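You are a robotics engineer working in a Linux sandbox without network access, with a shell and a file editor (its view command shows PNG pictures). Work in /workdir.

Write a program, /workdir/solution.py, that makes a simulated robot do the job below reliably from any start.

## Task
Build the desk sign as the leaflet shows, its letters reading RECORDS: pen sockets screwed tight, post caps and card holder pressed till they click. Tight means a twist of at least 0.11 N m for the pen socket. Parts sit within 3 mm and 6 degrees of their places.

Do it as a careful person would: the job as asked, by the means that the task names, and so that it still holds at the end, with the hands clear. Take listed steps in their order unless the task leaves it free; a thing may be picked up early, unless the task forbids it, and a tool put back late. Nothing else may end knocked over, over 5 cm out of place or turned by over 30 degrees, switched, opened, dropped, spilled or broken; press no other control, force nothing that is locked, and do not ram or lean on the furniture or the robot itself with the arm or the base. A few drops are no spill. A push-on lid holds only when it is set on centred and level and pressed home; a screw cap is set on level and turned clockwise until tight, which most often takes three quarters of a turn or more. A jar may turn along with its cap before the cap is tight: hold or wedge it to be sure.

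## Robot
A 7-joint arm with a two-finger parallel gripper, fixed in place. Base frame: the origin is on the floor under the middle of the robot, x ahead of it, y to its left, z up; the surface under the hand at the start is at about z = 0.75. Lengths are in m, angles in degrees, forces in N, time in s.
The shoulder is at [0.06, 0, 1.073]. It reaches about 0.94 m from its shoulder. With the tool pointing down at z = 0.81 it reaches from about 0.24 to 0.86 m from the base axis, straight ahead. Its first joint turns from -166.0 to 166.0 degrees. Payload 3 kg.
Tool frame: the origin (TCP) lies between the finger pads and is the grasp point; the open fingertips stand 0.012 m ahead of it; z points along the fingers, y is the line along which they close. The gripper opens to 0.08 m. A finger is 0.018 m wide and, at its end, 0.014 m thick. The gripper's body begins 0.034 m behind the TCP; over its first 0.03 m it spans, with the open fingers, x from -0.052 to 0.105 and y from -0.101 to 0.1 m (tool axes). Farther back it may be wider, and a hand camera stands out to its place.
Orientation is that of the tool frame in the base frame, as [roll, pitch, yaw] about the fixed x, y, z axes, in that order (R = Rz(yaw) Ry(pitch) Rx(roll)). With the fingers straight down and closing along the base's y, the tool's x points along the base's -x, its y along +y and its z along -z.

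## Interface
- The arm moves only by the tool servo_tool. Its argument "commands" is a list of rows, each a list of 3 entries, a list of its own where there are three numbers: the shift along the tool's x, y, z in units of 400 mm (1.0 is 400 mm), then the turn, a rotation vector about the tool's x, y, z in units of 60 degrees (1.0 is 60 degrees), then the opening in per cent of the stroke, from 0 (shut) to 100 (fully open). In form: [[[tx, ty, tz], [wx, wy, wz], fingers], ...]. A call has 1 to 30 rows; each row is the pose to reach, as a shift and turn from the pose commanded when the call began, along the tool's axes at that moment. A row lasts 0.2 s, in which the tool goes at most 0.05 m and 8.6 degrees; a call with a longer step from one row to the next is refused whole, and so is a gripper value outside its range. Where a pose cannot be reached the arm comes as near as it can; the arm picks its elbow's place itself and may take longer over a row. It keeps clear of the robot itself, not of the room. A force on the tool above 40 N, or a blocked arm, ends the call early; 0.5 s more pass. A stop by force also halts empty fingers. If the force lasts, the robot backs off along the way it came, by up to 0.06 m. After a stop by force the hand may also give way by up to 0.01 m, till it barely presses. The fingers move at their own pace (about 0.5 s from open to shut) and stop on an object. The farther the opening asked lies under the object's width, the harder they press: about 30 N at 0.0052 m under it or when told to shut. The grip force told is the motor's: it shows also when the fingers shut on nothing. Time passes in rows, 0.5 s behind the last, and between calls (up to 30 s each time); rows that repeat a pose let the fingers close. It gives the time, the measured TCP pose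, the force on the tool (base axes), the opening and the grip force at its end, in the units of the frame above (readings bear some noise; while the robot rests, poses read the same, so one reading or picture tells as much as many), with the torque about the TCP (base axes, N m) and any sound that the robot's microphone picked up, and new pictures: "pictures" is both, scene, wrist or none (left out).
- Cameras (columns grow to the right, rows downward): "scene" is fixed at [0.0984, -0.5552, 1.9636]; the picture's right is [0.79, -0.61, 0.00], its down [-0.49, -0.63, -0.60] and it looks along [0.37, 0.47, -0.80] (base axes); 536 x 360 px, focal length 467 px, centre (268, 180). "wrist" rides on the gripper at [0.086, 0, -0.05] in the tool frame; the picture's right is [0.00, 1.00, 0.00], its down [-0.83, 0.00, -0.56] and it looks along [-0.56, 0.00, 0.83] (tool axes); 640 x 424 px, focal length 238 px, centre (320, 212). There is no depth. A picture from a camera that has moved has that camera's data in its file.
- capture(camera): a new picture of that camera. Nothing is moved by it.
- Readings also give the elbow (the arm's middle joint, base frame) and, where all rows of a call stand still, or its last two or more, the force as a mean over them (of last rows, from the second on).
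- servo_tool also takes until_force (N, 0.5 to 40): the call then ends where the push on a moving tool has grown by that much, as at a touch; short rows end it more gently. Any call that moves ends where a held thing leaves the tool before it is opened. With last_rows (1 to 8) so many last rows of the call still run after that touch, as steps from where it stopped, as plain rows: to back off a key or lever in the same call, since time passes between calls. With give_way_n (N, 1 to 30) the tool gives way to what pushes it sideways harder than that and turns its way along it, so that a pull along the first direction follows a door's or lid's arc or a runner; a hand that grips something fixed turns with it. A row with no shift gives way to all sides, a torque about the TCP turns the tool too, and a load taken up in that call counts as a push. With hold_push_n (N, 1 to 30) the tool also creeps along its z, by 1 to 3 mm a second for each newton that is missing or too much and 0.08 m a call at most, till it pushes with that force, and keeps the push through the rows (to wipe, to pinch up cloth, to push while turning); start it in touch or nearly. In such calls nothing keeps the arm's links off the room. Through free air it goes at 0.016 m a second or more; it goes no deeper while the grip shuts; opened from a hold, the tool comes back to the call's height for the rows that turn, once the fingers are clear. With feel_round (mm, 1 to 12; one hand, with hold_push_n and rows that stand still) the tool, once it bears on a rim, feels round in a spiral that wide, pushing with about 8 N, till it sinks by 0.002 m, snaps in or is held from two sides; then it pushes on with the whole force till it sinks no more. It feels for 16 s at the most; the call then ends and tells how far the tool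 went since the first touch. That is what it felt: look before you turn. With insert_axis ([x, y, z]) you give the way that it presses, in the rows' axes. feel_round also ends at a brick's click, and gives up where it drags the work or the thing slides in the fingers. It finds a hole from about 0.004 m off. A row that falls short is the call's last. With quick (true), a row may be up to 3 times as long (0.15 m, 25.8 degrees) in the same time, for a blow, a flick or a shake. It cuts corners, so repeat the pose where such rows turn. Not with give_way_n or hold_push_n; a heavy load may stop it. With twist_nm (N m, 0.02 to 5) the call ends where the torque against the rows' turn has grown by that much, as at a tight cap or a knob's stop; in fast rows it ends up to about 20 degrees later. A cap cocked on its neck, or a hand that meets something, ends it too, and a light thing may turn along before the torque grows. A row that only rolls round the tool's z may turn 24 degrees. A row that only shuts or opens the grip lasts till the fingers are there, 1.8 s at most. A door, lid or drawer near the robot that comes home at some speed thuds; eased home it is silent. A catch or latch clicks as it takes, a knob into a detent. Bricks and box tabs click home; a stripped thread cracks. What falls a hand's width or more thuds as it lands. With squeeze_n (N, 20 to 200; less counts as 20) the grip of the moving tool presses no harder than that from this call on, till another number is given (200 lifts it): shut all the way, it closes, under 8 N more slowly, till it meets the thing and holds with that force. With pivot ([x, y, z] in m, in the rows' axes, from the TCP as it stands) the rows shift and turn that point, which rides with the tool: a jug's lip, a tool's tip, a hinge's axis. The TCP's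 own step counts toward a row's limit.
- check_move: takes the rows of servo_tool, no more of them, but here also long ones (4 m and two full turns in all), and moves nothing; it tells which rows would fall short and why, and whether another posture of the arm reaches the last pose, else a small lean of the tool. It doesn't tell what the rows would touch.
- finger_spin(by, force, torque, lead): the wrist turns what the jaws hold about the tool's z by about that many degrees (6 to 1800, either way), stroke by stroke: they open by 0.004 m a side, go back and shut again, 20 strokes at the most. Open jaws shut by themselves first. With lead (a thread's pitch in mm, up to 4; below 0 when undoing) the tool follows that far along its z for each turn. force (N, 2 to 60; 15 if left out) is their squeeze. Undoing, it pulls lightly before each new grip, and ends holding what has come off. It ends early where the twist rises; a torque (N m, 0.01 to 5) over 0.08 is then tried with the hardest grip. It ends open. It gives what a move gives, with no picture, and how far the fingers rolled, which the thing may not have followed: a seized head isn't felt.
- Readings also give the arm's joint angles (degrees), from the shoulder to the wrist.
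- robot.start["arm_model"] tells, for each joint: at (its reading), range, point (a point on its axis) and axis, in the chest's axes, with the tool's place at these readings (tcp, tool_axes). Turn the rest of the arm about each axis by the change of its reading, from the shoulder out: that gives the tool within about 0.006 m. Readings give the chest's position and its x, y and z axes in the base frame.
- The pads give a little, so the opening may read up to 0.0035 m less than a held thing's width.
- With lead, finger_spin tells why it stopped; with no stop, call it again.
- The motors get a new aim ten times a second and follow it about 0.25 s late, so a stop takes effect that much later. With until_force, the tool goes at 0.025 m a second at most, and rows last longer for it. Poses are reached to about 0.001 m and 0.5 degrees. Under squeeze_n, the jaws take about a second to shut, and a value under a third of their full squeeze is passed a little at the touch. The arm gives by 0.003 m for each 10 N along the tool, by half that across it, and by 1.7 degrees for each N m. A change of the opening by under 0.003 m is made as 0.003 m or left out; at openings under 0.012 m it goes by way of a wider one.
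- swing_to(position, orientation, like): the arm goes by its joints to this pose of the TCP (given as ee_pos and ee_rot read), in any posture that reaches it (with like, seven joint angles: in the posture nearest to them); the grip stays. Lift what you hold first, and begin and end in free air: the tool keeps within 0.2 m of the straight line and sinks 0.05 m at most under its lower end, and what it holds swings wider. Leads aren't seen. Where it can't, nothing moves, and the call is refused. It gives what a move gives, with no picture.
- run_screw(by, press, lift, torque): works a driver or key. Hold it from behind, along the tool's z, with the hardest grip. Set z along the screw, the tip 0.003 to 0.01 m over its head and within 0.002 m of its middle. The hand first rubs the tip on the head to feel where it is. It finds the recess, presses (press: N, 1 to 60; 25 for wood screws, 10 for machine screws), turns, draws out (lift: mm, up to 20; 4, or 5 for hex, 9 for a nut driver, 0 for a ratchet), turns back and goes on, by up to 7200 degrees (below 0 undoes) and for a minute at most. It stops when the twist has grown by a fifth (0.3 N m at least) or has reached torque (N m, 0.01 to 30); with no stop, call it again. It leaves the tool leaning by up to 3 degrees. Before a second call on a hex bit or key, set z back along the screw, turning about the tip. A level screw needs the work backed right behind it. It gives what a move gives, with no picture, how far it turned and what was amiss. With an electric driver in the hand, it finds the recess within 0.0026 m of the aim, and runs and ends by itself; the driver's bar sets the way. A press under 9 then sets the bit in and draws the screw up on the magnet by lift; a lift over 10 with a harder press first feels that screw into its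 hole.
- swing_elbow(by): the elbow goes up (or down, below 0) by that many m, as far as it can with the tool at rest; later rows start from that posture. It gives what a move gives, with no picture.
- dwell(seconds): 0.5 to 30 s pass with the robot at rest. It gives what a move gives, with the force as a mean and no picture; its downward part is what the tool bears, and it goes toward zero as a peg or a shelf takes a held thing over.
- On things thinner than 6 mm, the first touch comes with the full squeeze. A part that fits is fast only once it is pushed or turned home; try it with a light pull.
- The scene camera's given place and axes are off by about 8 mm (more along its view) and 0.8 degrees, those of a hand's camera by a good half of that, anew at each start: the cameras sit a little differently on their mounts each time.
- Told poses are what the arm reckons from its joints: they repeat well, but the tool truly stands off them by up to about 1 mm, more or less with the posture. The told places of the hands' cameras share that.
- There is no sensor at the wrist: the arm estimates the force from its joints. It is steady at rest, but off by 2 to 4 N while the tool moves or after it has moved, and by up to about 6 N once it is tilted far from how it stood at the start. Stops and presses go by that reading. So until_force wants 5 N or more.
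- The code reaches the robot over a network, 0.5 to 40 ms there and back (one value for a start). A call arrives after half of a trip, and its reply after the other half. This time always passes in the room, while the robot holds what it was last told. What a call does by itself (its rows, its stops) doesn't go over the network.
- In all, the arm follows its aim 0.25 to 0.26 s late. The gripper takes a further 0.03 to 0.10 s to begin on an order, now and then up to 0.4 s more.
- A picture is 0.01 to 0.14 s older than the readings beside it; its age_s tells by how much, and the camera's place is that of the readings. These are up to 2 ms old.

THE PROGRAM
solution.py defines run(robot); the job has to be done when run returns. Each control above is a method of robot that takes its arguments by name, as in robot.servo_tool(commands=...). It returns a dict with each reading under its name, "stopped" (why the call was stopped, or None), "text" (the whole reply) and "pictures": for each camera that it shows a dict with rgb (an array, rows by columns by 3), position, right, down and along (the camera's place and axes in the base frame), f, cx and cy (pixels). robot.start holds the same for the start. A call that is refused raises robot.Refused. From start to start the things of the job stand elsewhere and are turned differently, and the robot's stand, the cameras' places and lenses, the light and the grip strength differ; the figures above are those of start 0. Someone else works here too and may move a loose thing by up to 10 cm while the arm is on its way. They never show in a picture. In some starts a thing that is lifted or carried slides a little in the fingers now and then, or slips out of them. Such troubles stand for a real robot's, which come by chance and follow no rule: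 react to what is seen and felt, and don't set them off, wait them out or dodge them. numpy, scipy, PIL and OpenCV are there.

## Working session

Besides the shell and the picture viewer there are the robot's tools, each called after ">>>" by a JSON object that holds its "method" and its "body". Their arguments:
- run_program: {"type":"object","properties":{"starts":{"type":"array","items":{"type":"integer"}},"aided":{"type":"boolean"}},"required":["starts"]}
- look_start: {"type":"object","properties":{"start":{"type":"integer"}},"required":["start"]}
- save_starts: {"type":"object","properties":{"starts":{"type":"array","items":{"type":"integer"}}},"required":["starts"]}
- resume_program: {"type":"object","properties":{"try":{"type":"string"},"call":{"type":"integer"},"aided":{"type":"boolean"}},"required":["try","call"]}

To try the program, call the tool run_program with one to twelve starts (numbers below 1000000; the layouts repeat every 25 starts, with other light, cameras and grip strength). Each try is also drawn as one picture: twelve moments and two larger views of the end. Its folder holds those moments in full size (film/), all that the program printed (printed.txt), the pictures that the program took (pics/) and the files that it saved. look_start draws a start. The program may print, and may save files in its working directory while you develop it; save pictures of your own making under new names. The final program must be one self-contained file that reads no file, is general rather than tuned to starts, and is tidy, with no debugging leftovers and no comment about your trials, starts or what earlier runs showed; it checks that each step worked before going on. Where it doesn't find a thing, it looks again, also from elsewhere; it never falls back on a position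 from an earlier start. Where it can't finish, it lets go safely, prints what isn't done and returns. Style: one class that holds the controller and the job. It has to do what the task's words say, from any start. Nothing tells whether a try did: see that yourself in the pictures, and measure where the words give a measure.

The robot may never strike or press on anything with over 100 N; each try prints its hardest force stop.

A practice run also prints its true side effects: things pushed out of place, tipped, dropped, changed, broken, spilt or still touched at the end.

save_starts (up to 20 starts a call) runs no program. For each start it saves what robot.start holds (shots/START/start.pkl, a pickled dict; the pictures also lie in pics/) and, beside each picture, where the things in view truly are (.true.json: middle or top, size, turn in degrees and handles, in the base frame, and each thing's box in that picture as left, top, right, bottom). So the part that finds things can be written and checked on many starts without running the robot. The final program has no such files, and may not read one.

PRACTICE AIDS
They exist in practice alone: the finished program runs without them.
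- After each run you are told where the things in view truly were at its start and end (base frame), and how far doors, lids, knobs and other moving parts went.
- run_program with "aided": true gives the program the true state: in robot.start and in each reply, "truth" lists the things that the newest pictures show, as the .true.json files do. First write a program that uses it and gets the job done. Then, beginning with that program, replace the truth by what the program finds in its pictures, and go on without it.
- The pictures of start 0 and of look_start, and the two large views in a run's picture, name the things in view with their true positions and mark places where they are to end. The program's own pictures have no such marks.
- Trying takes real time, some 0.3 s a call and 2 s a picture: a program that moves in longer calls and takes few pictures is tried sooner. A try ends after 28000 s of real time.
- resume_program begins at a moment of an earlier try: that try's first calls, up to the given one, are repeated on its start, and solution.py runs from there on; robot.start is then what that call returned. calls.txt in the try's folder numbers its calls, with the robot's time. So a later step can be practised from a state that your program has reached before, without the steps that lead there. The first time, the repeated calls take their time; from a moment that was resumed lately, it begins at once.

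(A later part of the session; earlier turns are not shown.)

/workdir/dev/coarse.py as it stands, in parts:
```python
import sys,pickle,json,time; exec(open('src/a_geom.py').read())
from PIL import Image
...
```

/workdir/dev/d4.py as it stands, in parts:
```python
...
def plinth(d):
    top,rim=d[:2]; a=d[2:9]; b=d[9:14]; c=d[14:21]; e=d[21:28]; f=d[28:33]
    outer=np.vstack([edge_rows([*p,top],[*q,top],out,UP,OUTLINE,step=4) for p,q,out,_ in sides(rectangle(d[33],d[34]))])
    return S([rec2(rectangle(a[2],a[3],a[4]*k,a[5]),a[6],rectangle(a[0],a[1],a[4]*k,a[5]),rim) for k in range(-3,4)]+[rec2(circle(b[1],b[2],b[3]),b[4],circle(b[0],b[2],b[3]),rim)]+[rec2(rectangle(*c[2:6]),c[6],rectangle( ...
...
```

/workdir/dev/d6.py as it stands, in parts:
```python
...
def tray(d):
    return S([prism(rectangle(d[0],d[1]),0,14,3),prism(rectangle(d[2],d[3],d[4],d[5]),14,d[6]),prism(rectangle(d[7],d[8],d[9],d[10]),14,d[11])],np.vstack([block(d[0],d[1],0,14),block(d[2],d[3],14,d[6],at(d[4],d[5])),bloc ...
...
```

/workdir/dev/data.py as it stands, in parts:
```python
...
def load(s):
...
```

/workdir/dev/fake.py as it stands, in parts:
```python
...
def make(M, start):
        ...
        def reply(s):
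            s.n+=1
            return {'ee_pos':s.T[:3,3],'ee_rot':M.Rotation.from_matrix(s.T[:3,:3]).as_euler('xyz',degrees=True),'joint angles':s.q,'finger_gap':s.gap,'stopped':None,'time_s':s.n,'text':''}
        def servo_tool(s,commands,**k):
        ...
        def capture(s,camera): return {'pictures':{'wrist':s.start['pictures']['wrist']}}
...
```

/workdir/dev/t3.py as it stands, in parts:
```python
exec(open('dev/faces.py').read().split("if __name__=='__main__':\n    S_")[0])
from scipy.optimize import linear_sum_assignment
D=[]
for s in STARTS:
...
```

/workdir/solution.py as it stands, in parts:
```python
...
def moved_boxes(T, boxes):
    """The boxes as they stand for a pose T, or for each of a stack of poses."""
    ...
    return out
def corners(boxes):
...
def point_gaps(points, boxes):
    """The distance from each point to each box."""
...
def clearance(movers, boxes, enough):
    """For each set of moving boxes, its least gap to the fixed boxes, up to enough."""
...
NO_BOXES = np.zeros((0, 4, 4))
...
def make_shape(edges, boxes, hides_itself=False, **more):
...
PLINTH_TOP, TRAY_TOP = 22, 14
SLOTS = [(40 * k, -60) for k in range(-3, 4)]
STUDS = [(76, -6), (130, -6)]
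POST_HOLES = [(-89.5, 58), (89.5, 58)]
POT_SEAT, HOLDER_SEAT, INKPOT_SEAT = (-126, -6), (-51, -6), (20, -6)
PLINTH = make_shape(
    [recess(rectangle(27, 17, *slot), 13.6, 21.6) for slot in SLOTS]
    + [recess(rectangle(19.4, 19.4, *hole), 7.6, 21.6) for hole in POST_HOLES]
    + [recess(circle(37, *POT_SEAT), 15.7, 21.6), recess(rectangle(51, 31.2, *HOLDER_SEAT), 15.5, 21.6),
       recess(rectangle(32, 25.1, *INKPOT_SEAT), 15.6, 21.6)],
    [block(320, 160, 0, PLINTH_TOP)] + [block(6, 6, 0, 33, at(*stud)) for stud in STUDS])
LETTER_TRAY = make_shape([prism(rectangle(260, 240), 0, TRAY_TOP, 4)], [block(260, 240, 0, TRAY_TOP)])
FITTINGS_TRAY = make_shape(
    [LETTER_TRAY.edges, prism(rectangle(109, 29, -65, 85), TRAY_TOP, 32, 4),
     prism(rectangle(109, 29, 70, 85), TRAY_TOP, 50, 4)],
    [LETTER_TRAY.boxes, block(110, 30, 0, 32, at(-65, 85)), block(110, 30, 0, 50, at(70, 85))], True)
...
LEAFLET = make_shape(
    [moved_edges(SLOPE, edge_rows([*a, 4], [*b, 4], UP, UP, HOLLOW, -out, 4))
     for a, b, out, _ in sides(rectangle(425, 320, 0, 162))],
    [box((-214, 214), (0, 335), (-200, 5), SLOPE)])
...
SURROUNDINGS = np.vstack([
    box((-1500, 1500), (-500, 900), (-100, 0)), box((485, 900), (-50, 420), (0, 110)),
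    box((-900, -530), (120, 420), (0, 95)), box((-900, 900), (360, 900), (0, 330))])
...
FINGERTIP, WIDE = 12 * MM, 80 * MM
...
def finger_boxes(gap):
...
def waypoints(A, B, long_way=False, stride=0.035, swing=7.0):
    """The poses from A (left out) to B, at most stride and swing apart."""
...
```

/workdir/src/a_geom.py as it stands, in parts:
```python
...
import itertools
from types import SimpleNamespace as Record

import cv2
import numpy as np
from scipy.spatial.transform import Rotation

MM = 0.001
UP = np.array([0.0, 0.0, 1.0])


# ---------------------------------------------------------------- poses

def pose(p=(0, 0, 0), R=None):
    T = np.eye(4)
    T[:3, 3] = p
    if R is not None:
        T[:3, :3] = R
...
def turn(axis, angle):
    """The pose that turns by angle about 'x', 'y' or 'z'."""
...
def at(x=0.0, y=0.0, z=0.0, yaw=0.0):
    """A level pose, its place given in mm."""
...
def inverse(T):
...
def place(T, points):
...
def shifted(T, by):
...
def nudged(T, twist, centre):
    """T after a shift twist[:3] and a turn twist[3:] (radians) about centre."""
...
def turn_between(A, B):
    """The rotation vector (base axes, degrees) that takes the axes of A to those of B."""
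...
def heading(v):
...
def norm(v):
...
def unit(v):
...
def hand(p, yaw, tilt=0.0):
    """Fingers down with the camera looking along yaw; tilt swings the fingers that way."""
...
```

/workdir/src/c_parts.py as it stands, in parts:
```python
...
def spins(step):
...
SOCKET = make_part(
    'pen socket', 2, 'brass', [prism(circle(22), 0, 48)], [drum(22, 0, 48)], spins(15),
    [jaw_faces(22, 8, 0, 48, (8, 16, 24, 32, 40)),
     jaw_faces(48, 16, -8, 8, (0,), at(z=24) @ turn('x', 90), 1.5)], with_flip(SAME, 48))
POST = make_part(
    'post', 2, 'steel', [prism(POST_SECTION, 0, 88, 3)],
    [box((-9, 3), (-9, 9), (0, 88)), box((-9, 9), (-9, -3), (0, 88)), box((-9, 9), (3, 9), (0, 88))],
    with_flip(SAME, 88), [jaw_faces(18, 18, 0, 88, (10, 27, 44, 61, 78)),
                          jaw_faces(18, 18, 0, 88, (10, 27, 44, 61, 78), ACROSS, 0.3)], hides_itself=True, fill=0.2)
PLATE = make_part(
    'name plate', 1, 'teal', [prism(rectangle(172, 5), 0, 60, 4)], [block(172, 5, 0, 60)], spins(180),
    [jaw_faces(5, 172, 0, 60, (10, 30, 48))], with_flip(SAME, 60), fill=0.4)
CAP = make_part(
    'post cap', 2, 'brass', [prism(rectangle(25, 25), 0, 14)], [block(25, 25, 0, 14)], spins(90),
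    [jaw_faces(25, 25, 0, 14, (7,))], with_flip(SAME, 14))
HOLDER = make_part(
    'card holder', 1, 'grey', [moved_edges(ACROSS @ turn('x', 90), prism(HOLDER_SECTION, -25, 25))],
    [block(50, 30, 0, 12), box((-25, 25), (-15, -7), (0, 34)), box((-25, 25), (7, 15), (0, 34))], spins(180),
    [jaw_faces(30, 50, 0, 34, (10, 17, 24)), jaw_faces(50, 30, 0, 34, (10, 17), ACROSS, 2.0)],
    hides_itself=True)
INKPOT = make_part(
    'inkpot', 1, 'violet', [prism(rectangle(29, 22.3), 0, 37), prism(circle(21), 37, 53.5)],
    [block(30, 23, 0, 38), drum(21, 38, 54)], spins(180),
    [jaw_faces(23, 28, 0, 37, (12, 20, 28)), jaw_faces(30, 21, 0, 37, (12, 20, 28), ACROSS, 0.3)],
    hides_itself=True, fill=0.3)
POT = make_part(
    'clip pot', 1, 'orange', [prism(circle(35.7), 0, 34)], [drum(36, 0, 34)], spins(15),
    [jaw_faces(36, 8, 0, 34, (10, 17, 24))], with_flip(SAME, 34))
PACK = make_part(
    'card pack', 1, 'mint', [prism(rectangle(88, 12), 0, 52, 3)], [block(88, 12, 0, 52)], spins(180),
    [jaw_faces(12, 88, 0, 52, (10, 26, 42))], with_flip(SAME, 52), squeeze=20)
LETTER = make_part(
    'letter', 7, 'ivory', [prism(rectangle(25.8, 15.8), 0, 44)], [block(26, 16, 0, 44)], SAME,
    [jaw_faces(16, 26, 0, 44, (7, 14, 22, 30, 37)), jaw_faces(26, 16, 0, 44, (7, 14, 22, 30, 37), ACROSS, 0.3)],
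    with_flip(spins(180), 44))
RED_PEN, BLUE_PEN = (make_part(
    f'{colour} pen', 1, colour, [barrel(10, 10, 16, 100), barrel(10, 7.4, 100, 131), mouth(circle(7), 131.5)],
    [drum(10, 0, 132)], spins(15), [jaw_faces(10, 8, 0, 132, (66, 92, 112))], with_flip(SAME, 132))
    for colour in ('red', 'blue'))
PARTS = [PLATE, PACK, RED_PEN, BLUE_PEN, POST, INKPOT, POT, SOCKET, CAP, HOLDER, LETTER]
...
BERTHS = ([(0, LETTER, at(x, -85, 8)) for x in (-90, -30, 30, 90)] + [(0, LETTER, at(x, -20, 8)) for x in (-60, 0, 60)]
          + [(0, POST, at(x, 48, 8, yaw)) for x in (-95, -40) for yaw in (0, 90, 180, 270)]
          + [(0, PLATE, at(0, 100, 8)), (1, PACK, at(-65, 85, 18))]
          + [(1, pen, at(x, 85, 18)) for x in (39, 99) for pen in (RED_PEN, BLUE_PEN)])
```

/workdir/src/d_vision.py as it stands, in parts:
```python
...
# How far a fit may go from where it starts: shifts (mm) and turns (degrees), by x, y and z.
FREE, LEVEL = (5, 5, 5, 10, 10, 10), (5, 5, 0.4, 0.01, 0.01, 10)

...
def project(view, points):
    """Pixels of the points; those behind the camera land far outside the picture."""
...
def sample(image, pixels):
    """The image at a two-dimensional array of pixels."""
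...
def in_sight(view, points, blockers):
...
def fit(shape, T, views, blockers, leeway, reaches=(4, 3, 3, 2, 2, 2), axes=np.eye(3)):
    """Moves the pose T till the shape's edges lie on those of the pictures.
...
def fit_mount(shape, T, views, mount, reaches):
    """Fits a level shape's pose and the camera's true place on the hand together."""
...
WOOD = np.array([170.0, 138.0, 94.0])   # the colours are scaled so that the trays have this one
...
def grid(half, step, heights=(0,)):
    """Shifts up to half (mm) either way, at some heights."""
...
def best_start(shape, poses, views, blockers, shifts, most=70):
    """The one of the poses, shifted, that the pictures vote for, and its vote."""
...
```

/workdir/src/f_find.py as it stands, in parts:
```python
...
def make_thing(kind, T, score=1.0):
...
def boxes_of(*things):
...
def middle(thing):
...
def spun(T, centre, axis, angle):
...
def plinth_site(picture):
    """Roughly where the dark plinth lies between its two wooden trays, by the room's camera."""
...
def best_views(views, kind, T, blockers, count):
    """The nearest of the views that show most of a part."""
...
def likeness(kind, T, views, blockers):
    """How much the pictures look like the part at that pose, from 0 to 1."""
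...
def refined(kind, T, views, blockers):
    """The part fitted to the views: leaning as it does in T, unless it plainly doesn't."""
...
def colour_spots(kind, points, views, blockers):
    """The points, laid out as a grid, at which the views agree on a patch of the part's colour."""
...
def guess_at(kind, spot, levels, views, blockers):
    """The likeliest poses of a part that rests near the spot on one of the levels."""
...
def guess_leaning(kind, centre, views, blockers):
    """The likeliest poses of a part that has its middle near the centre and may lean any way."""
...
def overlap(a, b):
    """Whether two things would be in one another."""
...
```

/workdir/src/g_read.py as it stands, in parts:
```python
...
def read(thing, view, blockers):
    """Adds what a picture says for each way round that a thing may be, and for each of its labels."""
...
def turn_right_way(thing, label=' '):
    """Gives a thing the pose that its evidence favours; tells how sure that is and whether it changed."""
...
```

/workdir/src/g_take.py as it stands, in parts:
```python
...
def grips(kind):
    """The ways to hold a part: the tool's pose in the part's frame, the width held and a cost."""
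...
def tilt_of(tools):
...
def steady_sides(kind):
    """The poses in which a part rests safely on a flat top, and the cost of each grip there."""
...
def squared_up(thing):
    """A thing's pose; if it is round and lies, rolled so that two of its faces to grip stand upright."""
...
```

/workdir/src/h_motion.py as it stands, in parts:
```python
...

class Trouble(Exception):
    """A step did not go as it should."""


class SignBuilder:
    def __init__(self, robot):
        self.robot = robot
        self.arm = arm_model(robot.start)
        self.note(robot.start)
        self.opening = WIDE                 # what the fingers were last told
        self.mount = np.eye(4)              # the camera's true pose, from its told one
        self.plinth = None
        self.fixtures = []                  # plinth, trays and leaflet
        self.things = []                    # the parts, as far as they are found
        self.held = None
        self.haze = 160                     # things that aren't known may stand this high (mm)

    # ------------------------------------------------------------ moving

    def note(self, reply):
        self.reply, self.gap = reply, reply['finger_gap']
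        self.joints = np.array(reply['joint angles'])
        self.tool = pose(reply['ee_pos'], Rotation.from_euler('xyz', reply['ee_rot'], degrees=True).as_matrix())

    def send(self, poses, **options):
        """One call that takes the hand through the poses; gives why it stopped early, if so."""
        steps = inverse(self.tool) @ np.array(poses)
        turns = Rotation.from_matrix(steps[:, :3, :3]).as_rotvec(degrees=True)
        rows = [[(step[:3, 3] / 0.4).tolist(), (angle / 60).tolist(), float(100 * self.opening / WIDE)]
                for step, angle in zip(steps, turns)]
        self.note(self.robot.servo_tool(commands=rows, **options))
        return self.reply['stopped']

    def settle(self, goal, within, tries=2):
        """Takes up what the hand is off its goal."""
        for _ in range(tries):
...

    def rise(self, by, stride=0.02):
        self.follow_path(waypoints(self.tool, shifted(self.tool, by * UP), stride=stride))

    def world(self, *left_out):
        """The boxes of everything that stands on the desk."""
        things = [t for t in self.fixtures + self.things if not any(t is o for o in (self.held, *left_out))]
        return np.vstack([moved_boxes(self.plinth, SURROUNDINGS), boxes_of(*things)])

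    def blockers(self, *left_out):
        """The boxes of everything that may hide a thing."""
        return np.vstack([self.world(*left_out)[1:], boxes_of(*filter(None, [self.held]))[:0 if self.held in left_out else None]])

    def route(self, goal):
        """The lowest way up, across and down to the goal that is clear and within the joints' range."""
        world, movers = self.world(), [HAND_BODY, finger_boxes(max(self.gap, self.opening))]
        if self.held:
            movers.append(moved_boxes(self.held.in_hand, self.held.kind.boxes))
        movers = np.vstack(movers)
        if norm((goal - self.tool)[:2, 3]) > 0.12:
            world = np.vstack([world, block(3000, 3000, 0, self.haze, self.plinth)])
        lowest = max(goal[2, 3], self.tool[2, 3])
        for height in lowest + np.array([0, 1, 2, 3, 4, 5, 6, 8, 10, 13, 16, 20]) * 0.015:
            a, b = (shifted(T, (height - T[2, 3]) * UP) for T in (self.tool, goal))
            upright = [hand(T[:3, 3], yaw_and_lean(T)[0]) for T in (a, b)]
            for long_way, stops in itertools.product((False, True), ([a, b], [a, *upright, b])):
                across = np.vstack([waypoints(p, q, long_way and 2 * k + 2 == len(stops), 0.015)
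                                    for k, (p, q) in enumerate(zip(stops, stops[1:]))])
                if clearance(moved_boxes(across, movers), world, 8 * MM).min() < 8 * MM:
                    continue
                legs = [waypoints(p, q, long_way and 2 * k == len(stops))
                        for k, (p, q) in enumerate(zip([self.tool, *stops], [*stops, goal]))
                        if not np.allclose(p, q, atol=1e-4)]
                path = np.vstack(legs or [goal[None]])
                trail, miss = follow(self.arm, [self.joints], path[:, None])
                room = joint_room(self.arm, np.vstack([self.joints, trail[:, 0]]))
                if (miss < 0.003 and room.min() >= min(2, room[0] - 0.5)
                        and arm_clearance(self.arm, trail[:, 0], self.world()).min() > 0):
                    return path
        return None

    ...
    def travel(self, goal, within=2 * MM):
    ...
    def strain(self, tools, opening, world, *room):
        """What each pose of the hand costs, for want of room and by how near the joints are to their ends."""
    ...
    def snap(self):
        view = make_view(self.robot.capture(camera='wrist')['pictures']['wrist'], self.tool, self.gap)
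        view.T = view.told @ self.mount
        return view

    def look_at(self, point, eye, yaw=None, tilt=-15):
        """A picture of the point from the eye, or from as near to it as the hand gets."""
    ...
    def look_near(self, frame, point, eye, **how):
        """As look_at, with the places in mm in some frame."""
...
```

```bash
cd /workdir; python - <<'E'
s=open('src/a_geom.py').read()
s=s.replace("from types import SimpleNamespace as Record\n","")
s=s.replace('''UP = np.array([0.0, 0.0, 1.0])
''','''UP = np.array([0.0, 0.0, 1.0])


class Record:
    """Named values that belong together."""

    def __init__(self, **values):
        vars(self).update(values)
''')
s=s.replace("from scipy.spatial","from scipy.optimize import linear_sum_assignment\nfrom scipy.spatial")
open('src/a_geom.py','w').write(s)
s=open('src/h_motion.py').read()
a=s.index('    def world'); b=s.index('    def route')
s=s[:a]+'''    def blockers(self, *left_out):
        """The boxes of everything that stands on the desk or is in the hand."""
        things = [thing for thing in self.fixtures + self.things if thing not in left_out]
        return np.vstack([moved_boxes(self.plinth, SURROUNDINGS[1:]), boxes_of(*things)])

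    def world(self, *left_out):
        """The boxes that the hand has to keep clear of."""
        return np.vstack([moved_boxes(self.plinth, SURROUNDINGS[:1]), self.blockers(self.held, *left_out)])

'''+s[b:]
s=s.replace('''        self.note(robot.start)
''','').replace('''        self.haze = 160                     # things that aren't known may stand this high (mm)
''','''        self.haze = 160                     # things that aren't known may stand this high (mm)
        self.gains = np.ones(3)             # what makes the camera's colours true
        self.note(robot.start)
''')
s=s.replace('''degrees=True).as_matrix())

    def send''','''degrees=True).as_matrix())
        if self.held:
            self.held.T = self.tool @ self.held.in_hand

    def send''')
s=s.replace('''        self.note(self.robot.servo_tool(commands=rows, **options))
        return self.reply['stopped']
''','''        self.note(self.robot.servo_tool(commands=rows, **options))
        if self.held and self.gap < self.held.width - 4.5 * MM:
            raise Trouble(f'the {self.held.kind.name} slipped out')
        return self.reply['stopped']
''')
s=s.replace('''    def rise(self''','''    def creep(self, goal, force=7, stride=1.5 * MM, **options):
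        """Goes slowly to the goal; tells whether it met something on the way."""
        path = waypoints(self.tool, goal, stride=stride, swing=1.0)
        return any(self.send(path[k:k + 30], until_force=force, **options) for k in range(0, len(path), 30))

    def rise(self''')
s=s.replace('''        view.T = view.told @ self.mount
        return view''','''        view.T, view.gains = view.told @ self.mount, self.gains
        return view''')
open('src/h_motion.py','w').write(s)
s=open('src/d_vision.py').read()
s=s.replace("FREE, LEVEL = (5, 5, 5, 10, 10, 10), (5, 5, 0.4, 0.01, 0.01, 10)","FREE, LEVEL, FLAT = (5, 5, 5, 10, 10, 10), (5, 5, 0.4, 0.01, 0.01, 10), (5, 5, 0.01, 0.01, 0.01, 10)")
open('src/d_vision.py','w').write(s)
E
cat > src/i_look.py <<'E'

    def find_plinth(self):
        """Finds the plinth, and with it the camera's true place on the hand."""
        picture = self.robot.start['pictures']['scene']
        for eye in ((0, -100, 270), (0, -160, 330), (0, -60, 240)):
            self.plinth = site = plinth_site(picture)
            self.fixtures = [make_thing(LEAFLET, site @ at(-10, 120))]
            front = heading(site[:3, 1])
            views = [self.look_near(site, (0, 0, 20), eye, yaw=front, tilt=0)]
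            turns = [site @ turn('z', angle) for angle in range(-10, 11)]
            T = best_start(PLINTH, turns, views, NO_BOXES, grid(70, 2), 200)[0]
            self.plinth, match = fit(PLINTH, T, views, NO_BOXES, FREE[:3] + LEVEL[3:])
            if match > 0.5:
                break
            picture = self.robot.capture(camera='scene')['pictures']['scene']
        else:
            raise Trouble('the plinth is not to be seen')
        self.fixtures = [make_thing(LEAFLET, self.plinth @ at(-10, 140))]
        for eye, yaw, tilt in (((0, -150, 170), 0, 15), ((-90, -50, 200), -70, 0), ((0, -30, 230), 0, -30),
                               ((90, -50, 200), 70, 0), ((20, 20, 220), 150, -15)):
            views.append(self.look_near(self.plinth, (0, -25, 20), eye, yaw=front + yaw, tilt=tilt))
        self.plinth, self.mount = fit_mount(PLINTH, self.plinth, views, self.mount, (12, 10, 8, 6, 4, 3, 2, 2, 2))
        self.fixtures.append(make_thing(PLINTH, self.plinth))

    def tour(self, stops, height):
        """Pictures of the desk from the stops that the hand can get to."""
        views = []
        for point, eye in stops:
            try:
                views.append(self.look_near(self.plinth, (*point, 0), (*eye, height)))
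            except Trouble:
                continue
        return views

    def survey(self):
        """Finds the trays, the leaflet and the parts."""
        views, found = self.tour(TOUR, 270), []
        for kind, T in ((LETTER_TRAY, at(-325, 15)), (FITTINGS_TRAY, at(325, 15)), (LEAFLET, at(-10, 152))):
            turns = [self.plinth @ T @ turn('z', angle) for angle in np.arange(-15, 15.1, 1.5)]
            T = best_start(kind, turns, views, NO_BOXES, grid(36, 3), 60)[0]
            found.append(make_thing(kind, *fit(kind, T, views, NO_BOXES, LEVEL, (5, 4, 3, 2, 2))))
        self.fixtures = found + [make_thing(PLINTH, self.plinth)]
        wood = np.vstack([place(tray.T, grid(100, 20, (TRAY_TOP,))) for tray in found[:2]])
        colours = [sample(view.rgb, project(view, wood)[None])[0][in_sight(view, wood, NO_BOXES)] for view in views]
        self.gains[:] = WOOD / np.median(np.vstack(colours), 0)
        blockers = self.blockers()
        berths = [(kind, found[tray].T @ T) for tray, kind, T in BERTHS]
        self.adopt([refined(kind, T, best_views(views, kind, T, blockers, 5), blockers) for kind, T in berths], 0.3, views)
        self.search(views, PARTS)
        self.haze = 70

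    def missing(self, kind):
        return kind.count - sum(thing.kind is kind for thing in self.things)

    def adopt(self, guesses, least, views):
        """Takes the best of the guesses for true, as far as such parts are missing."""
        for thing in sorted(guesses, key=lambda guess: -guess.score):
            if thing.score > least and self.missing(thing.kind) and not any(overlap(thing, o) for o in self.things):
                blockers = self.blockers()
                self.things.append(thing)
                for view in views:
                    read(thing, view, blockers)

    def level(self, points, grow=0.0):
        """The height of the desk, tray or plinth at the points."""
        z = np.full(points.shape[:-1], self.plinth[2, 3])
        for top in self.fixtures:
            if top.kind is not LEAFLET:
                half = top.kind.boxes[0, 3, :3]
                over = (np.abs(place(inverse(top.T), points)[..., :2]) < half[:2] + grow).all(-1)
                z = np.where(over, np.maximum(z, top.T[2, 3] + 2 * half[2]), z)
        return z

    def at_rest(self, thing):
        """Whether a thing could lie so: not sunk into what bears it, and not in the air."""
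        return (middle(thing)[2] > self.level(middle(thing)) + 1 * MM
                and clearance(boxes_of(thing)[None], self.world(), 5 * MM)[0] < 5 * MM)

    def search(self, views, kinds):
        """Finds the loose parts of these kinds that are missing and that the views show."""
        x, y = np.meshgrid(np.arange(-600, 560, 4), np.arange(-400, 360, 4))
        points = place(self.plinth, np.dstack([x, y, 0 * x]) * MM)
        points[..., 2] = self.level(points) + 7 * MM
        blockers, guesses = self.blockers(), []
        for kind in filter(self.missing, kinds):
            for spot in colour_spots(kind, points, views, blockers)[0][:self.missing(kind) + 4]:
                levels = sorted({float(self.level(spot, grow)) for grow in (-0.015, 0, 0.015)})
                guesses += filter(self.at_rest, guess_at(kind, spot, levels, views, blockers))
        self.adopt(guesses, 0.45, views)
        for kind in filter(self.missing, kinds):
            free = [g for g in guesses if g.kind is kind and not any(overlap(g, o) for o in self.things)]
            for guess in sorted(free, key=lambda g: -g.score)[:2]:
                self.adopt(filter(self.at_rest, guess_leaning(kind, middle(guess), views, self.blockers())), 0.45, views)

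    def look_round(self, point, radius, height, count):
        """Pictures of a point from several sides."""
        x, y, _ = place(inverse(self.plinth), point) / MM
        turns = np.radians(-90 + 360 * np.arange(count) / count)
        return self.tour([((x, y), (x + radius * np.cos(a), y + radius * np.sin(a))) for a in turns], height)

    def seek(self, kind):
        """Looks for missing parts: where one was last, then all over the desk."""
        if self.missing(kind) and kind in self.last_seen:
            self.search(self.look_round(self.last_seen[kind], 80, 220, 3), [kind])
        if self.missing(kind):
            self.search(self.tour(TOUR[::-1], 230), PARTS)

    def forget(self, thing):
        self.last_seen[thing.kind] = middle(thing)
        self.things.remove(thing)

    def refit(self, thing, view, reach=6):
        """Fits a thing that is at rest to one more picture; it is lost if it isn't there."""
        kind, blockers = thing.kind, self.blockers(thing)
        turns = [spun(thing.T, middle(thing), UP, angle) for angle in np.linspace(-reach, reach, 5) * 0.04 / norm(kind.size)]
        starts = thing.T, best_start(kind, turns, [view], blockers, grid(reach, reach / 8), 120)[0]
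        fits = [fit(kind, T, [view], blockers, FLAT, (3, 3, 2, 2))[0] for T in starts]
        scores = [likeness(kind, T, [view], blockers) for T in fits]
        thing.score = max(scores)
        if thing.score < 0.2:
            self.forget(thing)
            raise Trouble(f'the {kind.name} is not where it was')
        thing.T = fits[scores[1] > 1.1 * scores[0]]
        read(thing, view, blockers)

    def inspect(self, thing, sure):
        """Looks at a thing's telling faces, one after the other, till sure() holds."""
        normals = [thing.T[:3, 2], -thing.T[:3, 2]] + [thing.T[:3, 1], -thing.T[:3, 1]] * bool(thing.kind.prints)
        sights = [unit(normal + 0.9 * UP) for normal in normals if normal[2] > -0.5]
        for sight in sorted(sights, key=lambda sight: norm(middle(thing) + 0.15 * sight - self.tool[:3, 3])):
            if sure():
                break
            try:
                view = self.look_at(middle(thing), middle(thing) + 0.15 * sight)
            except Trouble:
                continue
            self.refit(thing, view)
E
cat > src/j_job.py <<'E'

    # ------------------------------------------------------------ planning

    def grip_costs(self, kind, T, world, most_tilt, tilt_cost):
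        """What each grip on a part at the pose T costs, by twin and grip."""
        options = grips(kind)
        tools = T @ kind.twins[:, None] @ options.T
        lean = np.abs(tools[..., 2, 1])
        cost = tilt_cost * (tilt_of(tools) / 45) ** 2 + 10 * lean ** 2
        cost[(tilt_of(tools) > most_tilt) | (lean > lean.min() + 0.1)] = np.inf
        world = world[point_gaps(T[:3, 3], world) < 0.35]
        for width in np.unique(options.width):
            some = np.isfinite(cost) & (options.width == width)
            if some.any():
                cost[some] += self.strain(tools[some], width + PLAY, world)
        return cost

    def plan(self, thing, seat):
        """The grip to take a thing by; and, unless that brings it home, its next rest and grip."""
        kind, options, sides = thing.kind, grips(thing.kind), steady_sides(thing.kind)
        thing.T = squared_up(thing)
        take = self.grip_costs(kind, thing.T, self.world(thing), 65, 1.0)
        to_go = self.grip_costs(kind, seat.T, self.world(thing), seat.most_tilt, 6.0).min(0) + options.cost
        then = np.full(len(to_go), None)
        for _ in range(2):
            before = to_go.copy()
            for side in sides:
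                again = side.cost + before
                twin, grip = np.unravel_index(again.argmin(), again.shape)
                total = REGRIP + options.cost + side.cost.min(0) + again.min()
                then[total < to_go] = Record(side=side, grip=kind.twins[twin] @ options.T[grip])
                to_go = np.minimum(to_go, total)
        total = take + to_go
        if not np.isfinite(total.min()):
            raise Trouble(f'the hand has no room to move the {kind.name}')
        twin, grip = np.unravel_index(total.argmin(), total.shape)
        return Record(T=kind.twins[twin] @ options.T[grip], width=options.width[grip], then=then[grip], cost=total.min())

    # ------------------------------------------------------------ taking and putting down

    def set_fingers(self, opening, **options):
        self.opening = min(opening, WIDE)
        self.send([self.tool] * 2, **options)

    def aim(self, thing, grip):
        """The hand's pose for a grip, its fingers level where they nearly are."""
        T = thing.T @ grip.T
        return spun(T, T[:3, 3], unit(np.cross(T[:3, 1], UP)), np.degrees(T[2, 1])) if abs(T[2, 1]) < 0.05 else T

    def take(self, thing, grip, label):
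        kind, world = thing.kind, self.world(thing)
        tool = self.aim(thing, grip)
        spare = clearance(moved_boxes(tool[None], finger_boxes(grip.width + PLAY)), world[1:], 6 * MM)[0]
        self.opening = min(grip.width + PLAY + 2 * max(spare - 2 * MM, 0), WIDE)
        away = unit(UP - tool[2, 1] * tool[:3, 1])
        above = corners(boxes_of(thing))[:, 2].max() - tool[2, 3] + 28 * MM
        self.travel(shifted(tool, above * away))
        self.refit(thing, self.snap())
        if turn_right_way(thing, label)[1]:
            raise Trouble(f'the {kind.name} is the other way round')
        tool = self.aim(thing, grip)
        self.settle(shifted(tool, (above - 10 * MM) * away), 1 * MM, 1)
        if self.creep(tool, 9, 4 * MM) and norm((tool - self.tool)[:3, 3]) > 3 * MM:
            self.rise(above)
            self.forget(thing)
            raise Trouble(f'the fingers met something at the {kind.name}')
        self.refit(thing, self.snap(), 4)
        self.settle(self.aim(thing, grip), 1.2 * MM, 1)
        self.set_fingers(0, squeeze_n=kind.squeeze)
        if abs(self.gap - grip.width + 1.5 * MM) > 3.5 * MM:
            self.forget(thing)
            raise Trouble(f'the fingers did not close on the {kind.name}')
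        thing.in_hand, thing.width = self.between_fingers(inverse(self.tool) @ thing.T, inverse(grip.T), kind), grip.width
        self.held = thing
        self.rise(max(self.sunk(thing), 0) + 12 * MM, 8 * MM)

    @staticmethod
    def between_fingers(seen, meant, kind):
        """A part's pose in the hand once the pads have squared and centred it."""
        centre, closing = place(seen, kind.centre), seen[:3, :3] @ meant[1, :3]
        T = nudged(seen, np.r_[0, 0, 0, np.cross(closing, [0, 1, 0])], centre)
        return shifted(T, [0, place(meant, kind.centre)[1] - centre[1], 0])

    def sunk(self, thing):
        """How far a thing has to rise to be out of what it stands in."""
        boxes, world = boxes_of(thing), self.world(thing)
        lifts = np.arange(0, 0.07, 0.002)
        gaps = clearance(moved_boxes(np.array([pose(lift * UP) for lift in lifts]), boxes), world, MM)
        return lifts[np.argmax(gaps > 0)]

    def check_hold(self, view):
        """Fits the held thing's pose in the hand to a picture."""
        thing, axes = self.held, self.tool[:3, :3]
        kind, blockers = thing.kind, self.blockers(thing)
        same = fit(kind, thing.T, [view], blockers, (1, 1, 0.01, 1, 3, 1), (3, 2, 2), axes)[0]
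        line = np.arange(-10, 10.1, 1.0)
        shifts = np.array([(x, 0, z) for x in line for z in line]) * MM @ axes.T
        turns = [spun(thing.T, self.tool[:3, 3], axes[:, 1], angle) for angle in range(-20, 21, 4)]
        slid = best_start(kind, turns, [view], blockers, shifts, 120)[0]
        slid = fit(kind, slid, [view], blockers, (5, 1, 5, 1, 10, 1), (4, 3, 3, 2, 2), axes)[0]
        scores = [likeness(kind, T, [view], blockers) for T in (same, slid)]
        thing.T, thing.score = slid if scores[1] > 1.15 * scores[0] else same, max(scores)
        thing.in_hand = inverse(self.tool) @ thing.T
        read(thing, view, blockers)

    def let_go(self):
        thing, self.held = self.held, None
        self.set_fingers(thing.width + PLAY)
        self.rise(max(corners(boxes_of(thing))[:, 2].max() - self.tool[2, 3], 0) + 30 * MM, 10 * MM)

    def put_aside(self, rest):
        """Puts the held thing down on free desk, turned so that the next grip can be had."""
        thing, world = self.held, self.world()
        spots = place(self.plinth, np.array([(x, y, 0) for y in (-190, -240) for x in range(-160, 161, 40)]) * MM)
        room = np.minimum(point_gaps(spots, world[1:]).min(1), 0.1)
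        spot = spots[np.argmax(room - 0.05 * norm(spots - self.plinth[:3, 3]))]
        held = rest.side.T @ thing.kind.twins @ inverse(thing.in_hand)
        held = held[np.argmin(tilt_of(held) + 500 * np.abs(held[:, 2, 1]))]
        stands = pose(spot) @ spins(15)
        tools = stands @ held
        cost = (self.strain(tools, thing.width + PLAY, world, 4 * MM, -2 * MM)
                + self.strain(stands @ rest.side.T @ rest.grip, thing.width + PLAY, world)
                + np.array([norm(turn_between(self.tool, T)) for T in tools]) / 180)
        if not np.isfinite(cost.min()):
            raise Trouble(f'the {thing.kind.name} cannot be put down so')
        goal = tools[cost.argmin()] @ thing.in_hand
        self.travel(shifted(goal, 15 * MM * UP) @ inverse(thing.in_hand))
        self.check_hold(self.snap())
        self.settle(shifted(goal, 4 * MM * UP) @ inverse(thing.in_hand), 0.5 * MM, 1)
        self.creep(shifted(goal, -3 * MM * UP) @ inverse(thing.in_hand), 6, 0.7 * MM)
        level = nudged(goal, np.r_[(middle(thing) - place(goal, thing.kind.centre))[:2], 0, 0, 0, 0], spot)
        self.let_go()
        thing.T = level
        self.refit(thing, self.snap())

    # ------------------------------------------------------------ seating

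    def seat_seen(self, seat, view):
        """The seat's pose as a picture from close by shows it."""
        blockers = self.blockers(*seat.hosts)
        if seat.hosts:
            moves = [fit(h.kind, h.T, [view], blockers, FLAT, (3, 2, 2))[0] for h in seat.hosts]
            shift = np.mean([place(T, h.kind.centre) - middle(h) for T, h in zip(moves, seat.hosts)], 0)
            return shifted(seat.T, shift)
        near = norm(place(self.plinth, PLINTH.edges[:, :3]) - seat.T[:3, 3]) < 0.08
        rims = make_shape([PLINTH.edges[near]], [PLINTH.boxes])
        blockers = boxes_of(*self.things)
        blockers[:, 3, :3] += 2.5 * MM
        T = fit(rims, self.plinth, [view], blockers, (1, 1, 0.01, 0.01, 0.01, 0.01), (5, 4, 3, 2, 2))[0]
        return T @ inverse(self.plinth) @ seat.T

    def bring_over(self, seat):
        """Holds the thing just over its seat; gives the thing's pose when it is in."""
        thing = self.held
        tools = seat.T @ thing.kind.twins @ inverse(thing.in_hand)
        cost = self.strain(tools, thing.width + PLAY, self.world(), 4 * MM, -1 * MM)
        cost += np.array([norm(turn_between(self.tool, T)) for T in tools]) / 180
        if not np.isfinite(cost.min()):
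            raise Trouble(f'the {thing.kind.name} cannot be seated as it is held')
        twin = thing.kind.twins[cost.argmin()]
        goal = seat.T @ twin
        over = (seat.depth + 14 * MM) * UP
        self.travel(shifted(goal, over) @ inverse(thing.in_hand))
        for _ in range(3):
            view = self.snap()
            self.check_hold(view)
            goal = self.seat_seen(seat, view) @ twin
            if norm((shifted(goal, over) - thing.T)[:3, 3]) < 3 * MM and norm(turn_between(thing.T, goal)) < 3:
                break
            self.settle(shifted(goal, over) @ inverse(thing.in_hand), 1 * MM)
        return goal

    def insert(self, seat):
        """Sets the held thing into its seat."""
        thing, goal = self.held, self.bring_over(seat)
        tool = goal @ inverse(thing.in_hand)
        self.settle(shifted(tool, (seat.depth + 4 * MM) * UP), 0.4 * MM, 2)
        self.creep(shifted(tool, -2 * MM * UP))
        if self.tool[2, 3] - tool[2, 3] > seat.depth - 3 * MM:
            self.send([self.tool] * 3, hold_push_n=10, feel_round=4, insert_axis=(-self.tool[2, :3]).tolist())
            self.creep(shifted(self.tool, (tool[2, 3] - self.tool[2, 3] - 2 * MM) * UP))
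        return self.tool[2, 3] - tool[2, 3]

    def press(self, seat):
        self.insert(seat)
        self.send([self.tool] * 12, hold_push_n=28)

    def screw(self, seat):
        self.insert(seat)
        for _ in range(3):
            self.note(self.robot.finger_spin(by=720, force=20, torque=0.16, lead=2))
            if 'twist' in self.reply['text']:
                break

    def fit_part(self, kind, seat, label=' '):
        """Brings one part home, whatever it takes."""
        for _ in range(8):
            try:
                thing = self.choose(kind, seat, label)
                grip = self.plan(thing, seat)
                self.take(thing, grip, label)
                if grip.then:
                    self.put_aside(grip.then)
                    continue
                seat.how(seat)
                self.let_go()
                self.refit(thing, self.snap())
                thing.home = True
                return thing
            except Trouble as trouble:
                print(trouble)
                self.recover()
        raise Trouble(f'the {kind.name} is not in its place')

    def recover(self):
        if self.held:
            thing, self.held = self.held, None
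            self.forget(thing)
        self.set_fingers(self.gap + 6 * MM)
        self.rise(0.04)

    def choose(self, kind, seat, label):
        """A loose part of that kind and label, known well enough to be taken."""
        self.seek(kind)
        loose = [thing for thing in self.things if thing.kind is kind and not thing.home]
        if not loose:
            raise Trouble(f'no {kind.name} is to be seen')
        if kind is LETTER:
            return self.choose_letter(loose, label)
        thing = min(loose, key=lambda thing: (thing is not self.last, self.plan(thing, seat).cost))
        if len(kind.ways) > 1 and (kind.tells or kind.prints):
            self.inspect(thing, lambda: turn_right_way(thing)[0] > 0.3)
            turn_right_way(thing)
        self.last = thing
        return thing

    def choose_letter(self, loose, label):
        wanted = WORD[sum(thing.kind is LETTER and thing.home for thing in self.things):]
        for _ in range(len(loose)):
            worth = np.array([[thing.evidence[:, LETTER.labels.index(c)].max() for c in wanted] for thing in loose])
            rows, columns = linear_sum_assignment(-worth)
            thing = loose[rows[columns.argmin()]]

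            def sure():
                best = thing.evidence.max(0)
                return (turn_right_way(thing, label)[0] > 0.6
                        and best[LETTER.labels.index(label)] > max(np.sort(best)[-2] + 0.6, 1.0))
            self.inspect(thing, sure)
            if sure():
                return thing
        raise Trouble(f'no letter reads {label}')

    def seat(self, T, depth, how=None, hosts=(), most_tilt=32):
        return Record(T=T, depth=depth * MM, how=how or self.insert, hosts=hosts, most_tilt=most_tilt)

    def run(self):
        self.last_seen, self.last = {}, None
        self.find_plinth()
        self.survey()
        P, seat = self.plinth, self.seat
        sockets = [self.fit_part(SOCKET, seat(P @ at(*stud, PLINTH_TOP), 11, self.screw, most_tilt=1)) for stud in STUDS]
        posts = [self.fit_part(POST, seat(P @ at(*hole, 8, yaw), 14)) for hole, yaw in zip(POST_HOLES, (0, 180))]
        self.fit_part(PLATE, seat(P @ at(0, 58, PLINTH_TOP), 74, hosts=posts))
        for post in posts:
            self.fit_part(CAP, seat(pose(middle(post) + 36 * MM * UP, P[:3, :3]), 8, self.press, [post]))
        holder = self.fit_part(HOLDER, seat(P @ at(*HOLDER_SEAT, 16), 6, self.press))
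        self.fit_part(INKPOT, seat(P @ at(*INKPOT_SEAT, 16), 6))
        self.fit_part(POT, seat(P @ at(*POT_SEAT, 16), 6))
        self.fit_part(PACK, seat(P @ at(*HOLDER_SEAT, 28), 22, hosts=[holder]))
        for letter, slot in zip(WORD, SLOTS):
            self.fit_part(LETTER, seat(P @ at(*slot, 14), 8), letter)
        for pen, socket in zip((RED_PEN, BLUE_PEN), sockets):
            self.fit_part(pen, seat(pose(middle(socket) - 8 * MM * UP, P[:3, :3]), 32, hosts=[socket], most_tilt=95))


def run(robot):
    SignBuilder(robot).run()
E
python - <<'E'
s=open('/workdir/src/h_motion.py').read()
s=s.replace('''class Trouble''','''REGRIP = 3.0        # what it costs to put a part down and take it anew
TOUR = [((0, -170), (0, -230)), ((-230, -130), (-200, -230)), ((-380, -90), (-400, -200)), ((-380, 80), (-410, 0)),
        ((-380, 170), (-390, 180)), ((-280, 170), (-280, 170)), ((-260, 50), (-230, -10)), ((260, 50), (230, -10)),
        ((280, 190), (270, 180)), ((380, 190), (380, 190)), ((380, 60), (410, 0)), ((380, -90), (400, -190)),
        ((230, -110), (200, -200))]     # seen from the plinth (mm): where the camera looks, and from where


class Trouble''',1)
open('/workdir/src/h_motion.py','w').write(s)
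E
cat > dev/build.py <<'E'
import sys,glob
s=''.join(open(f).read() for f in sorted(glob.glob('src/*.py')))
for h in sys.argv[1:]: s+='\n'+open(h).read()
open('solution.py','w').write(s)
E
cat > dev/hook.py <<'E'
import pickle, time, traceback, functools
LOG = []
def log(*a): print(*a)
class Spy:
    def __init__(s, robot):
        s.robot, s.start, s.Refused, s.calls, s.pics = robot, robot.start, robot.Refused, [], 0
    def __getattr__(s, name):
        def call(**k):
            r = getattr(s.robot, name)(**k)
            slim = {a: b for a, b in r.items() if a != 'pictures'}
            slim['pictures'] = {c: {a: b for a, b in p.items() if a != 'rgb'} for c, p in (r.get('pictures') or {}).items()}
            s.calls.append((name, k, slim))
            o = {a: b for a, b in k.items() if a not in ('commands', 'camera')}
            extra = {a: b for a, b in r.items() if a not in ('time_s', 'ee_pos', 'ee_rot', 'ft_force', 'torque', 'finger_gap', 'finger_force', 'joint angles', 'elbow', 'chest position', 'chest axes', 'text', 'pictures', 'stopped', 'truth')}
            if name != 'capture' and (o or extra or r.get('stopped')):
                log('     #%d' % len(s.calls), name, o, 'z %.1f' % (r['ee_pos'][2] * 1000 - 750), 'F', r['ft_force'], 'gap %.1f' % (r['finger_gap'] * 1000), r.get('stopped') or '', extra or '')
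            return r
        return call
def brief(T, P):
    U = inverse(P) @ T; e = Rotation.from_matrix(U[:3, :3]).as_euler('xyz', degrees=True)
    return '(%.1f %.1f %.1f | %.1f %.1f %.1f)' % (*U[:3, 3] / MM, *e)
def delta(A, B, c=np.zeros(3), axes=np.eye(3)):
    return '[%.1f %.1f %.1f | %.1f %.1f %.1f]' % (*(place(B, c) - place(A, c)) @ axes / MM, *turn_between(A, B) @ axes)
class Dev(SignBuilder):
    def n(s): return '#%d' % len(s.robot.calls)
    def survey(s):
        super().survey(); log('SURVEY', s.n(), 'plinth', np.round(s.plinth[:3, 3], 4), round(heading(s.plinth[:3, 0]), 2), ' '.join(f'{t.kind.name[-6:]}:{t.score:.2f}' for t in s.things), 'missing', [k.name for k in PARTS if s.missing(k)])
    def refit(s, thing, view, *a):
        T = thing.T
        try: super().refit(thing, view, *a)
        finally: log('   refit', s.n(), thing.kind.name, '%.2f' % thing.score, brief(thing.T, s.plinth), delta(T, thing.T, thing.kind.centre, s.plinth[:3, :3]), np.round(np.max(thing.evidence, 1), 1) if np.ndim(thing.evidence) and len(thing.evidence) > 1 else '')
    def check_hold(s, view):
        T = s.held.T; super().check_hold(view); log('   hold', s.n(), '%.2f' % s.held.score, delta(T, s.held.T, s.held.kind.centre, s.tool[:3, :3]))
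    def seat_seen(s, seat, view):
        T = super().seat_seen(seat, view); log('   seat', delta(seat.T, T, axes=s.plinth[:3, :3])); return T
    def take(s, thing, grip, label):
        log('  TAKE', s.n(), thing.kind.name, label, brief(thing.T, s.plinth), 'tool', brief(thing.T @ grip.T, s.plinth), 'w %.0f cost %.1f' % (grip.width / MM, grip.cost), 'aside' if grip.then else 'home', 'cpu %.0f' % time.process_time())
        super().take(thing, grip, label)
    def insert(s, seat):
        r = super().insert(seat); log('   inserted', s.n(), 'short %.1f' % (r / MM), brief(s.held.T, s.plinth)); return r
    def seek(s, kind):
        m = s.missing(kind); super().seek(kind)
        if m: log('  SEEK', s.n(), kind.name, m, '->', s.missing(kind))
def run(robot):
    spy = Spy(robot)
    try: Dev(spy).run()
    except BaseException as e:
        log(traceback.format_exc()[-1500:])
    finally:
        log('calls', len(spy.calls), 'cpu %.0f' % time.process_time())
        if not hasattr(robot, 'replay'): pickle.dump((robot.start, spy.calls), open('calls.pkl', 'wb'))
E
cat > dev/t6.py <<'E'
import sys,time,pickle
exec(open('solution.py').read())
import types; M=types.SimpleNamespace(**globals()); exec(open('dev/fake.py').read())
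KIND={k.name:k for k in PARTS}
for k in PARTS:
    t0=time.time(); g=grips(k); sd=steady_sides(k); print(k.name,len(g.T),len(sd),[round(float((x.cost+g.cost).min()),1) for x in sd],round(time.time()-t0,1))
for s in map(int,sys.argv[1:]):
    B=SignBuilder(make(M,s)); c=pickle.load(open(f'v/things{s}.pkl','rb')); P=B.plinth=c['P']
    B.fixtures=[make_thing(k,T) for k,T in zip((PLINTH,LETTER_TRAY,FITTINGS_TRAY,LEAFLET),c['fx'])]; B.things=[make_thing(KIND[n],T,sc) for n,T,sc in c['things']]
    seat=B.seat; L=[(SOCKET,seat(P@at(*u,22),11,most_tilt=1)) for u in STUDS]+[(POST,seat(P@at(*h,8,y),14)) for h,y in zip(POST_HOLES,(0,180))]+[(PLATE,seat(P@at(0,58,22),74))]+[(CAP,seat(P@at(*h,88),8)) for h in POST_HOLES]+[(HOLDER,seat(P@at(*HOLDER_SEAT,16),6)),(INKPOT,seat(P@at(*INKPOT_SEAT,16),6)),(POT,seat(P@at(*POT_SEAT,16),6)),(PACK,seat(P@at(*HOLDER_SEAT,28),6))]+[(LETTER,seat(P@at(*u,14),8)) for u in SLOTS]+[(k,seat(P@at(*u,38),32,most_tilt=95)) for k,u in zip((RED_PEN,BLUE_PEN),STUDS)]
    for k,se in L:
        t0=time.time(); opts=[]
        for t in B.things:
            if t.kind is k and not t.home:
                try: opts.append((B.plan(t,se),t))
                except Trouble as e: print(s,e,brief(t.T,P))
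                if k is LETTER: break
        if not opts: continue
        g,t=min(opts,key=lambda o:o[0].cost); print(s,k.name,'cost %.1f w %.0f'%(g.cost,g.width/MM),'aside' if g.then else 'home',brief(t.T@g.T,P),'in part',brief(g.T,np.eye(4)),'%.1fs'%(time.time()-t0))
        t.T=se.T; t.home=True
E
python dev/build.py dev/hook.py; OMP_NUM_THREADS=1 python dev/t6.py 0
```

```text
name plate 45 2 [inf, inf] 0.0
card pack 60 4 [0.0, inf, inf, 0.0] 0.0
red pen 158 4 [1.4, 1.4, 1.4, 1.4] 0.0
blue pen 158 4 [1.4, 1.4, 1.4, 1.4] 0.0
post 636 6 [0.1, 0.9, 0.9, 0.6, 0.6, 0.1] 0.1
inkpot 490 6 [0.0, 0.5, 0.5, 0.0, 0.0, 0.0] 0.0
clip pot 280 6 [0.0, 0.2, 0.2, 0.2, 0.2, 0.0] 0.0
pen socket 500 6 [0.0, 0.4, 0.4, 0.4, 0.4, 0.0] 0.1
post cap 96 6 [1.0, 0.5, 0.5, 0.5, 0.5, 1.0] 0.0
card holder 440 6 [0.0, 2.0, 2.0, 0.0, 0.0, 0.0] 0.0
letter 1688 6 [0.0, 0.9, 0.9, 0.0, 0.0, 0.0] 0.1
0 the hand has no room to move the pen socket (290.0 170.0 10.8 | 90.0 0.0 116.6)
0 the hand has no room to move the pen socket (260.5 199.6 10.8 | 90.0 0.0 100.7)
0 the hand has no room to move the pen socket (290.0 170.0 10.8 | 90.0 -0.0 116.6)
0 the hand has no room to move the pen socket (260.5 199.6 10.8 | 90.0 0.0 100.7)
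0 post cost 0.1 w 18 home (-365.4 62.3 67.5 | -180.0 0.0 1.3) in part (0.0 -0.0 61.0 | 180.0 0.0 0.0) 0.1s
0 post cost 0.4 w 18 home (-420.1 62.2 67.8 | -180.0 0.0 0.6) in part (0.0 -0.0 61.0 | 180.0 0.0 0.0) 0.0s
0 name plate cost 0.1 w 5 home (-325.3 114.8 54.3 | -180.0 0.0 -0.0) in part (0.0 0.0 48.0 | 180.0 0.0 -0.0) 0.0s
0 the hand has no room to move the post cap (-439.7 154.4 -1.4 | 8.7 -7.0 102.6)
0 post cap cost 1.3 w 25 home (-216.9 29.5 31.5 | -180.0 -0.0 -11.9) in part (-0.0 0.0 19.0 | 180.0 0.0 180.0) 0.0s
0 the hand has no room to move the post cap (-439.7 154.4 -1.4 | 8.7 -7.0 102.6)
0 card holder cost 2.7 w 50 home (403.9 -91.8 38.2 | -180.0 0.0 -174.6) in part (0.0 0.0 25.0 | 180.0 0.0 90.0) 0.0s
0 clip pot cost 0.4 w 36 home (268.7 8.1 40.4 | 180.0 0.0 -60.4) in part (-0.0 -0.0 28.0 | -180.0 0.0 -150.0) 0.2s
0 card pack cost 1.0 w 12 home (261.0 100.7 62.7 | 180.0 -15.0 179.9) in part (1.0 0.0 45.9 | 180.0 -15.0 180.0) 0.0s
0 letter cost 0.4 w 26 home (-414.6 -70.7 43.8 | 180.0 0.0 -88.7) in part (0.0 0.0 37.0 | -180.0 0.0 -90.0) 0.1s
0 letter cost 2.5 w 16 home (-384.8 -5.7 43.8 | -180.0 0.0 -1.0) in part (0.0 0.0 37.0 | 180.0 0.0 0.0) 0.1s
0 letter cost 1.0 w 16 home (-354.7 -70.6 51.7 | -180.0 0.0 0.7) in part (-0.0 0.0 45.0 | 180.0 0.0 0.0) 0.1s
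0 letter cost 0.9 w 16 home (-234.8 -70.5 51.5 | -180.0 0.0 1.6) in part (-0.0 0.0 45.0 | 180.0 0.0 0.0) 0.1s
0 letter cost 0.2 w 16 home (-265.0 -5.8 36.6 | -180.0 0.0 -0.4) in part (0.0 0.0 30.0 | 180.0 0.0 0.0) 0.1s
0 letter cost 1.9 w 16 home (-208.5 -219.0 29.0 | 180.0 -15.0 -8.2) in part (0.0 0.0 30.0 | 180.0 -15.0 180.0) 0.1s
0 letter cost 3.2 w 16 home (-350.1 149.4 40.6 | -180.0 15.0 -11.1) in part (-1.0 0.0 40.9 | 180.0 15.0 180.0) 0.1s
0 red pen cost 0.7 w 10 home (422.1 99.7 120.2 | -179.9 1.9 -156.7) in part (-0.0 -0.0 104.0 | -180.0 0.0 -150.0) 0.4s
0 blue pen cost 0.7 w 10 home (362.6 100.4 120.4 | -180.0 0.0 -172.2) in part (-0.0 -0.0 104.0 | -180.0 0.0 -165.0) 0.4s
```

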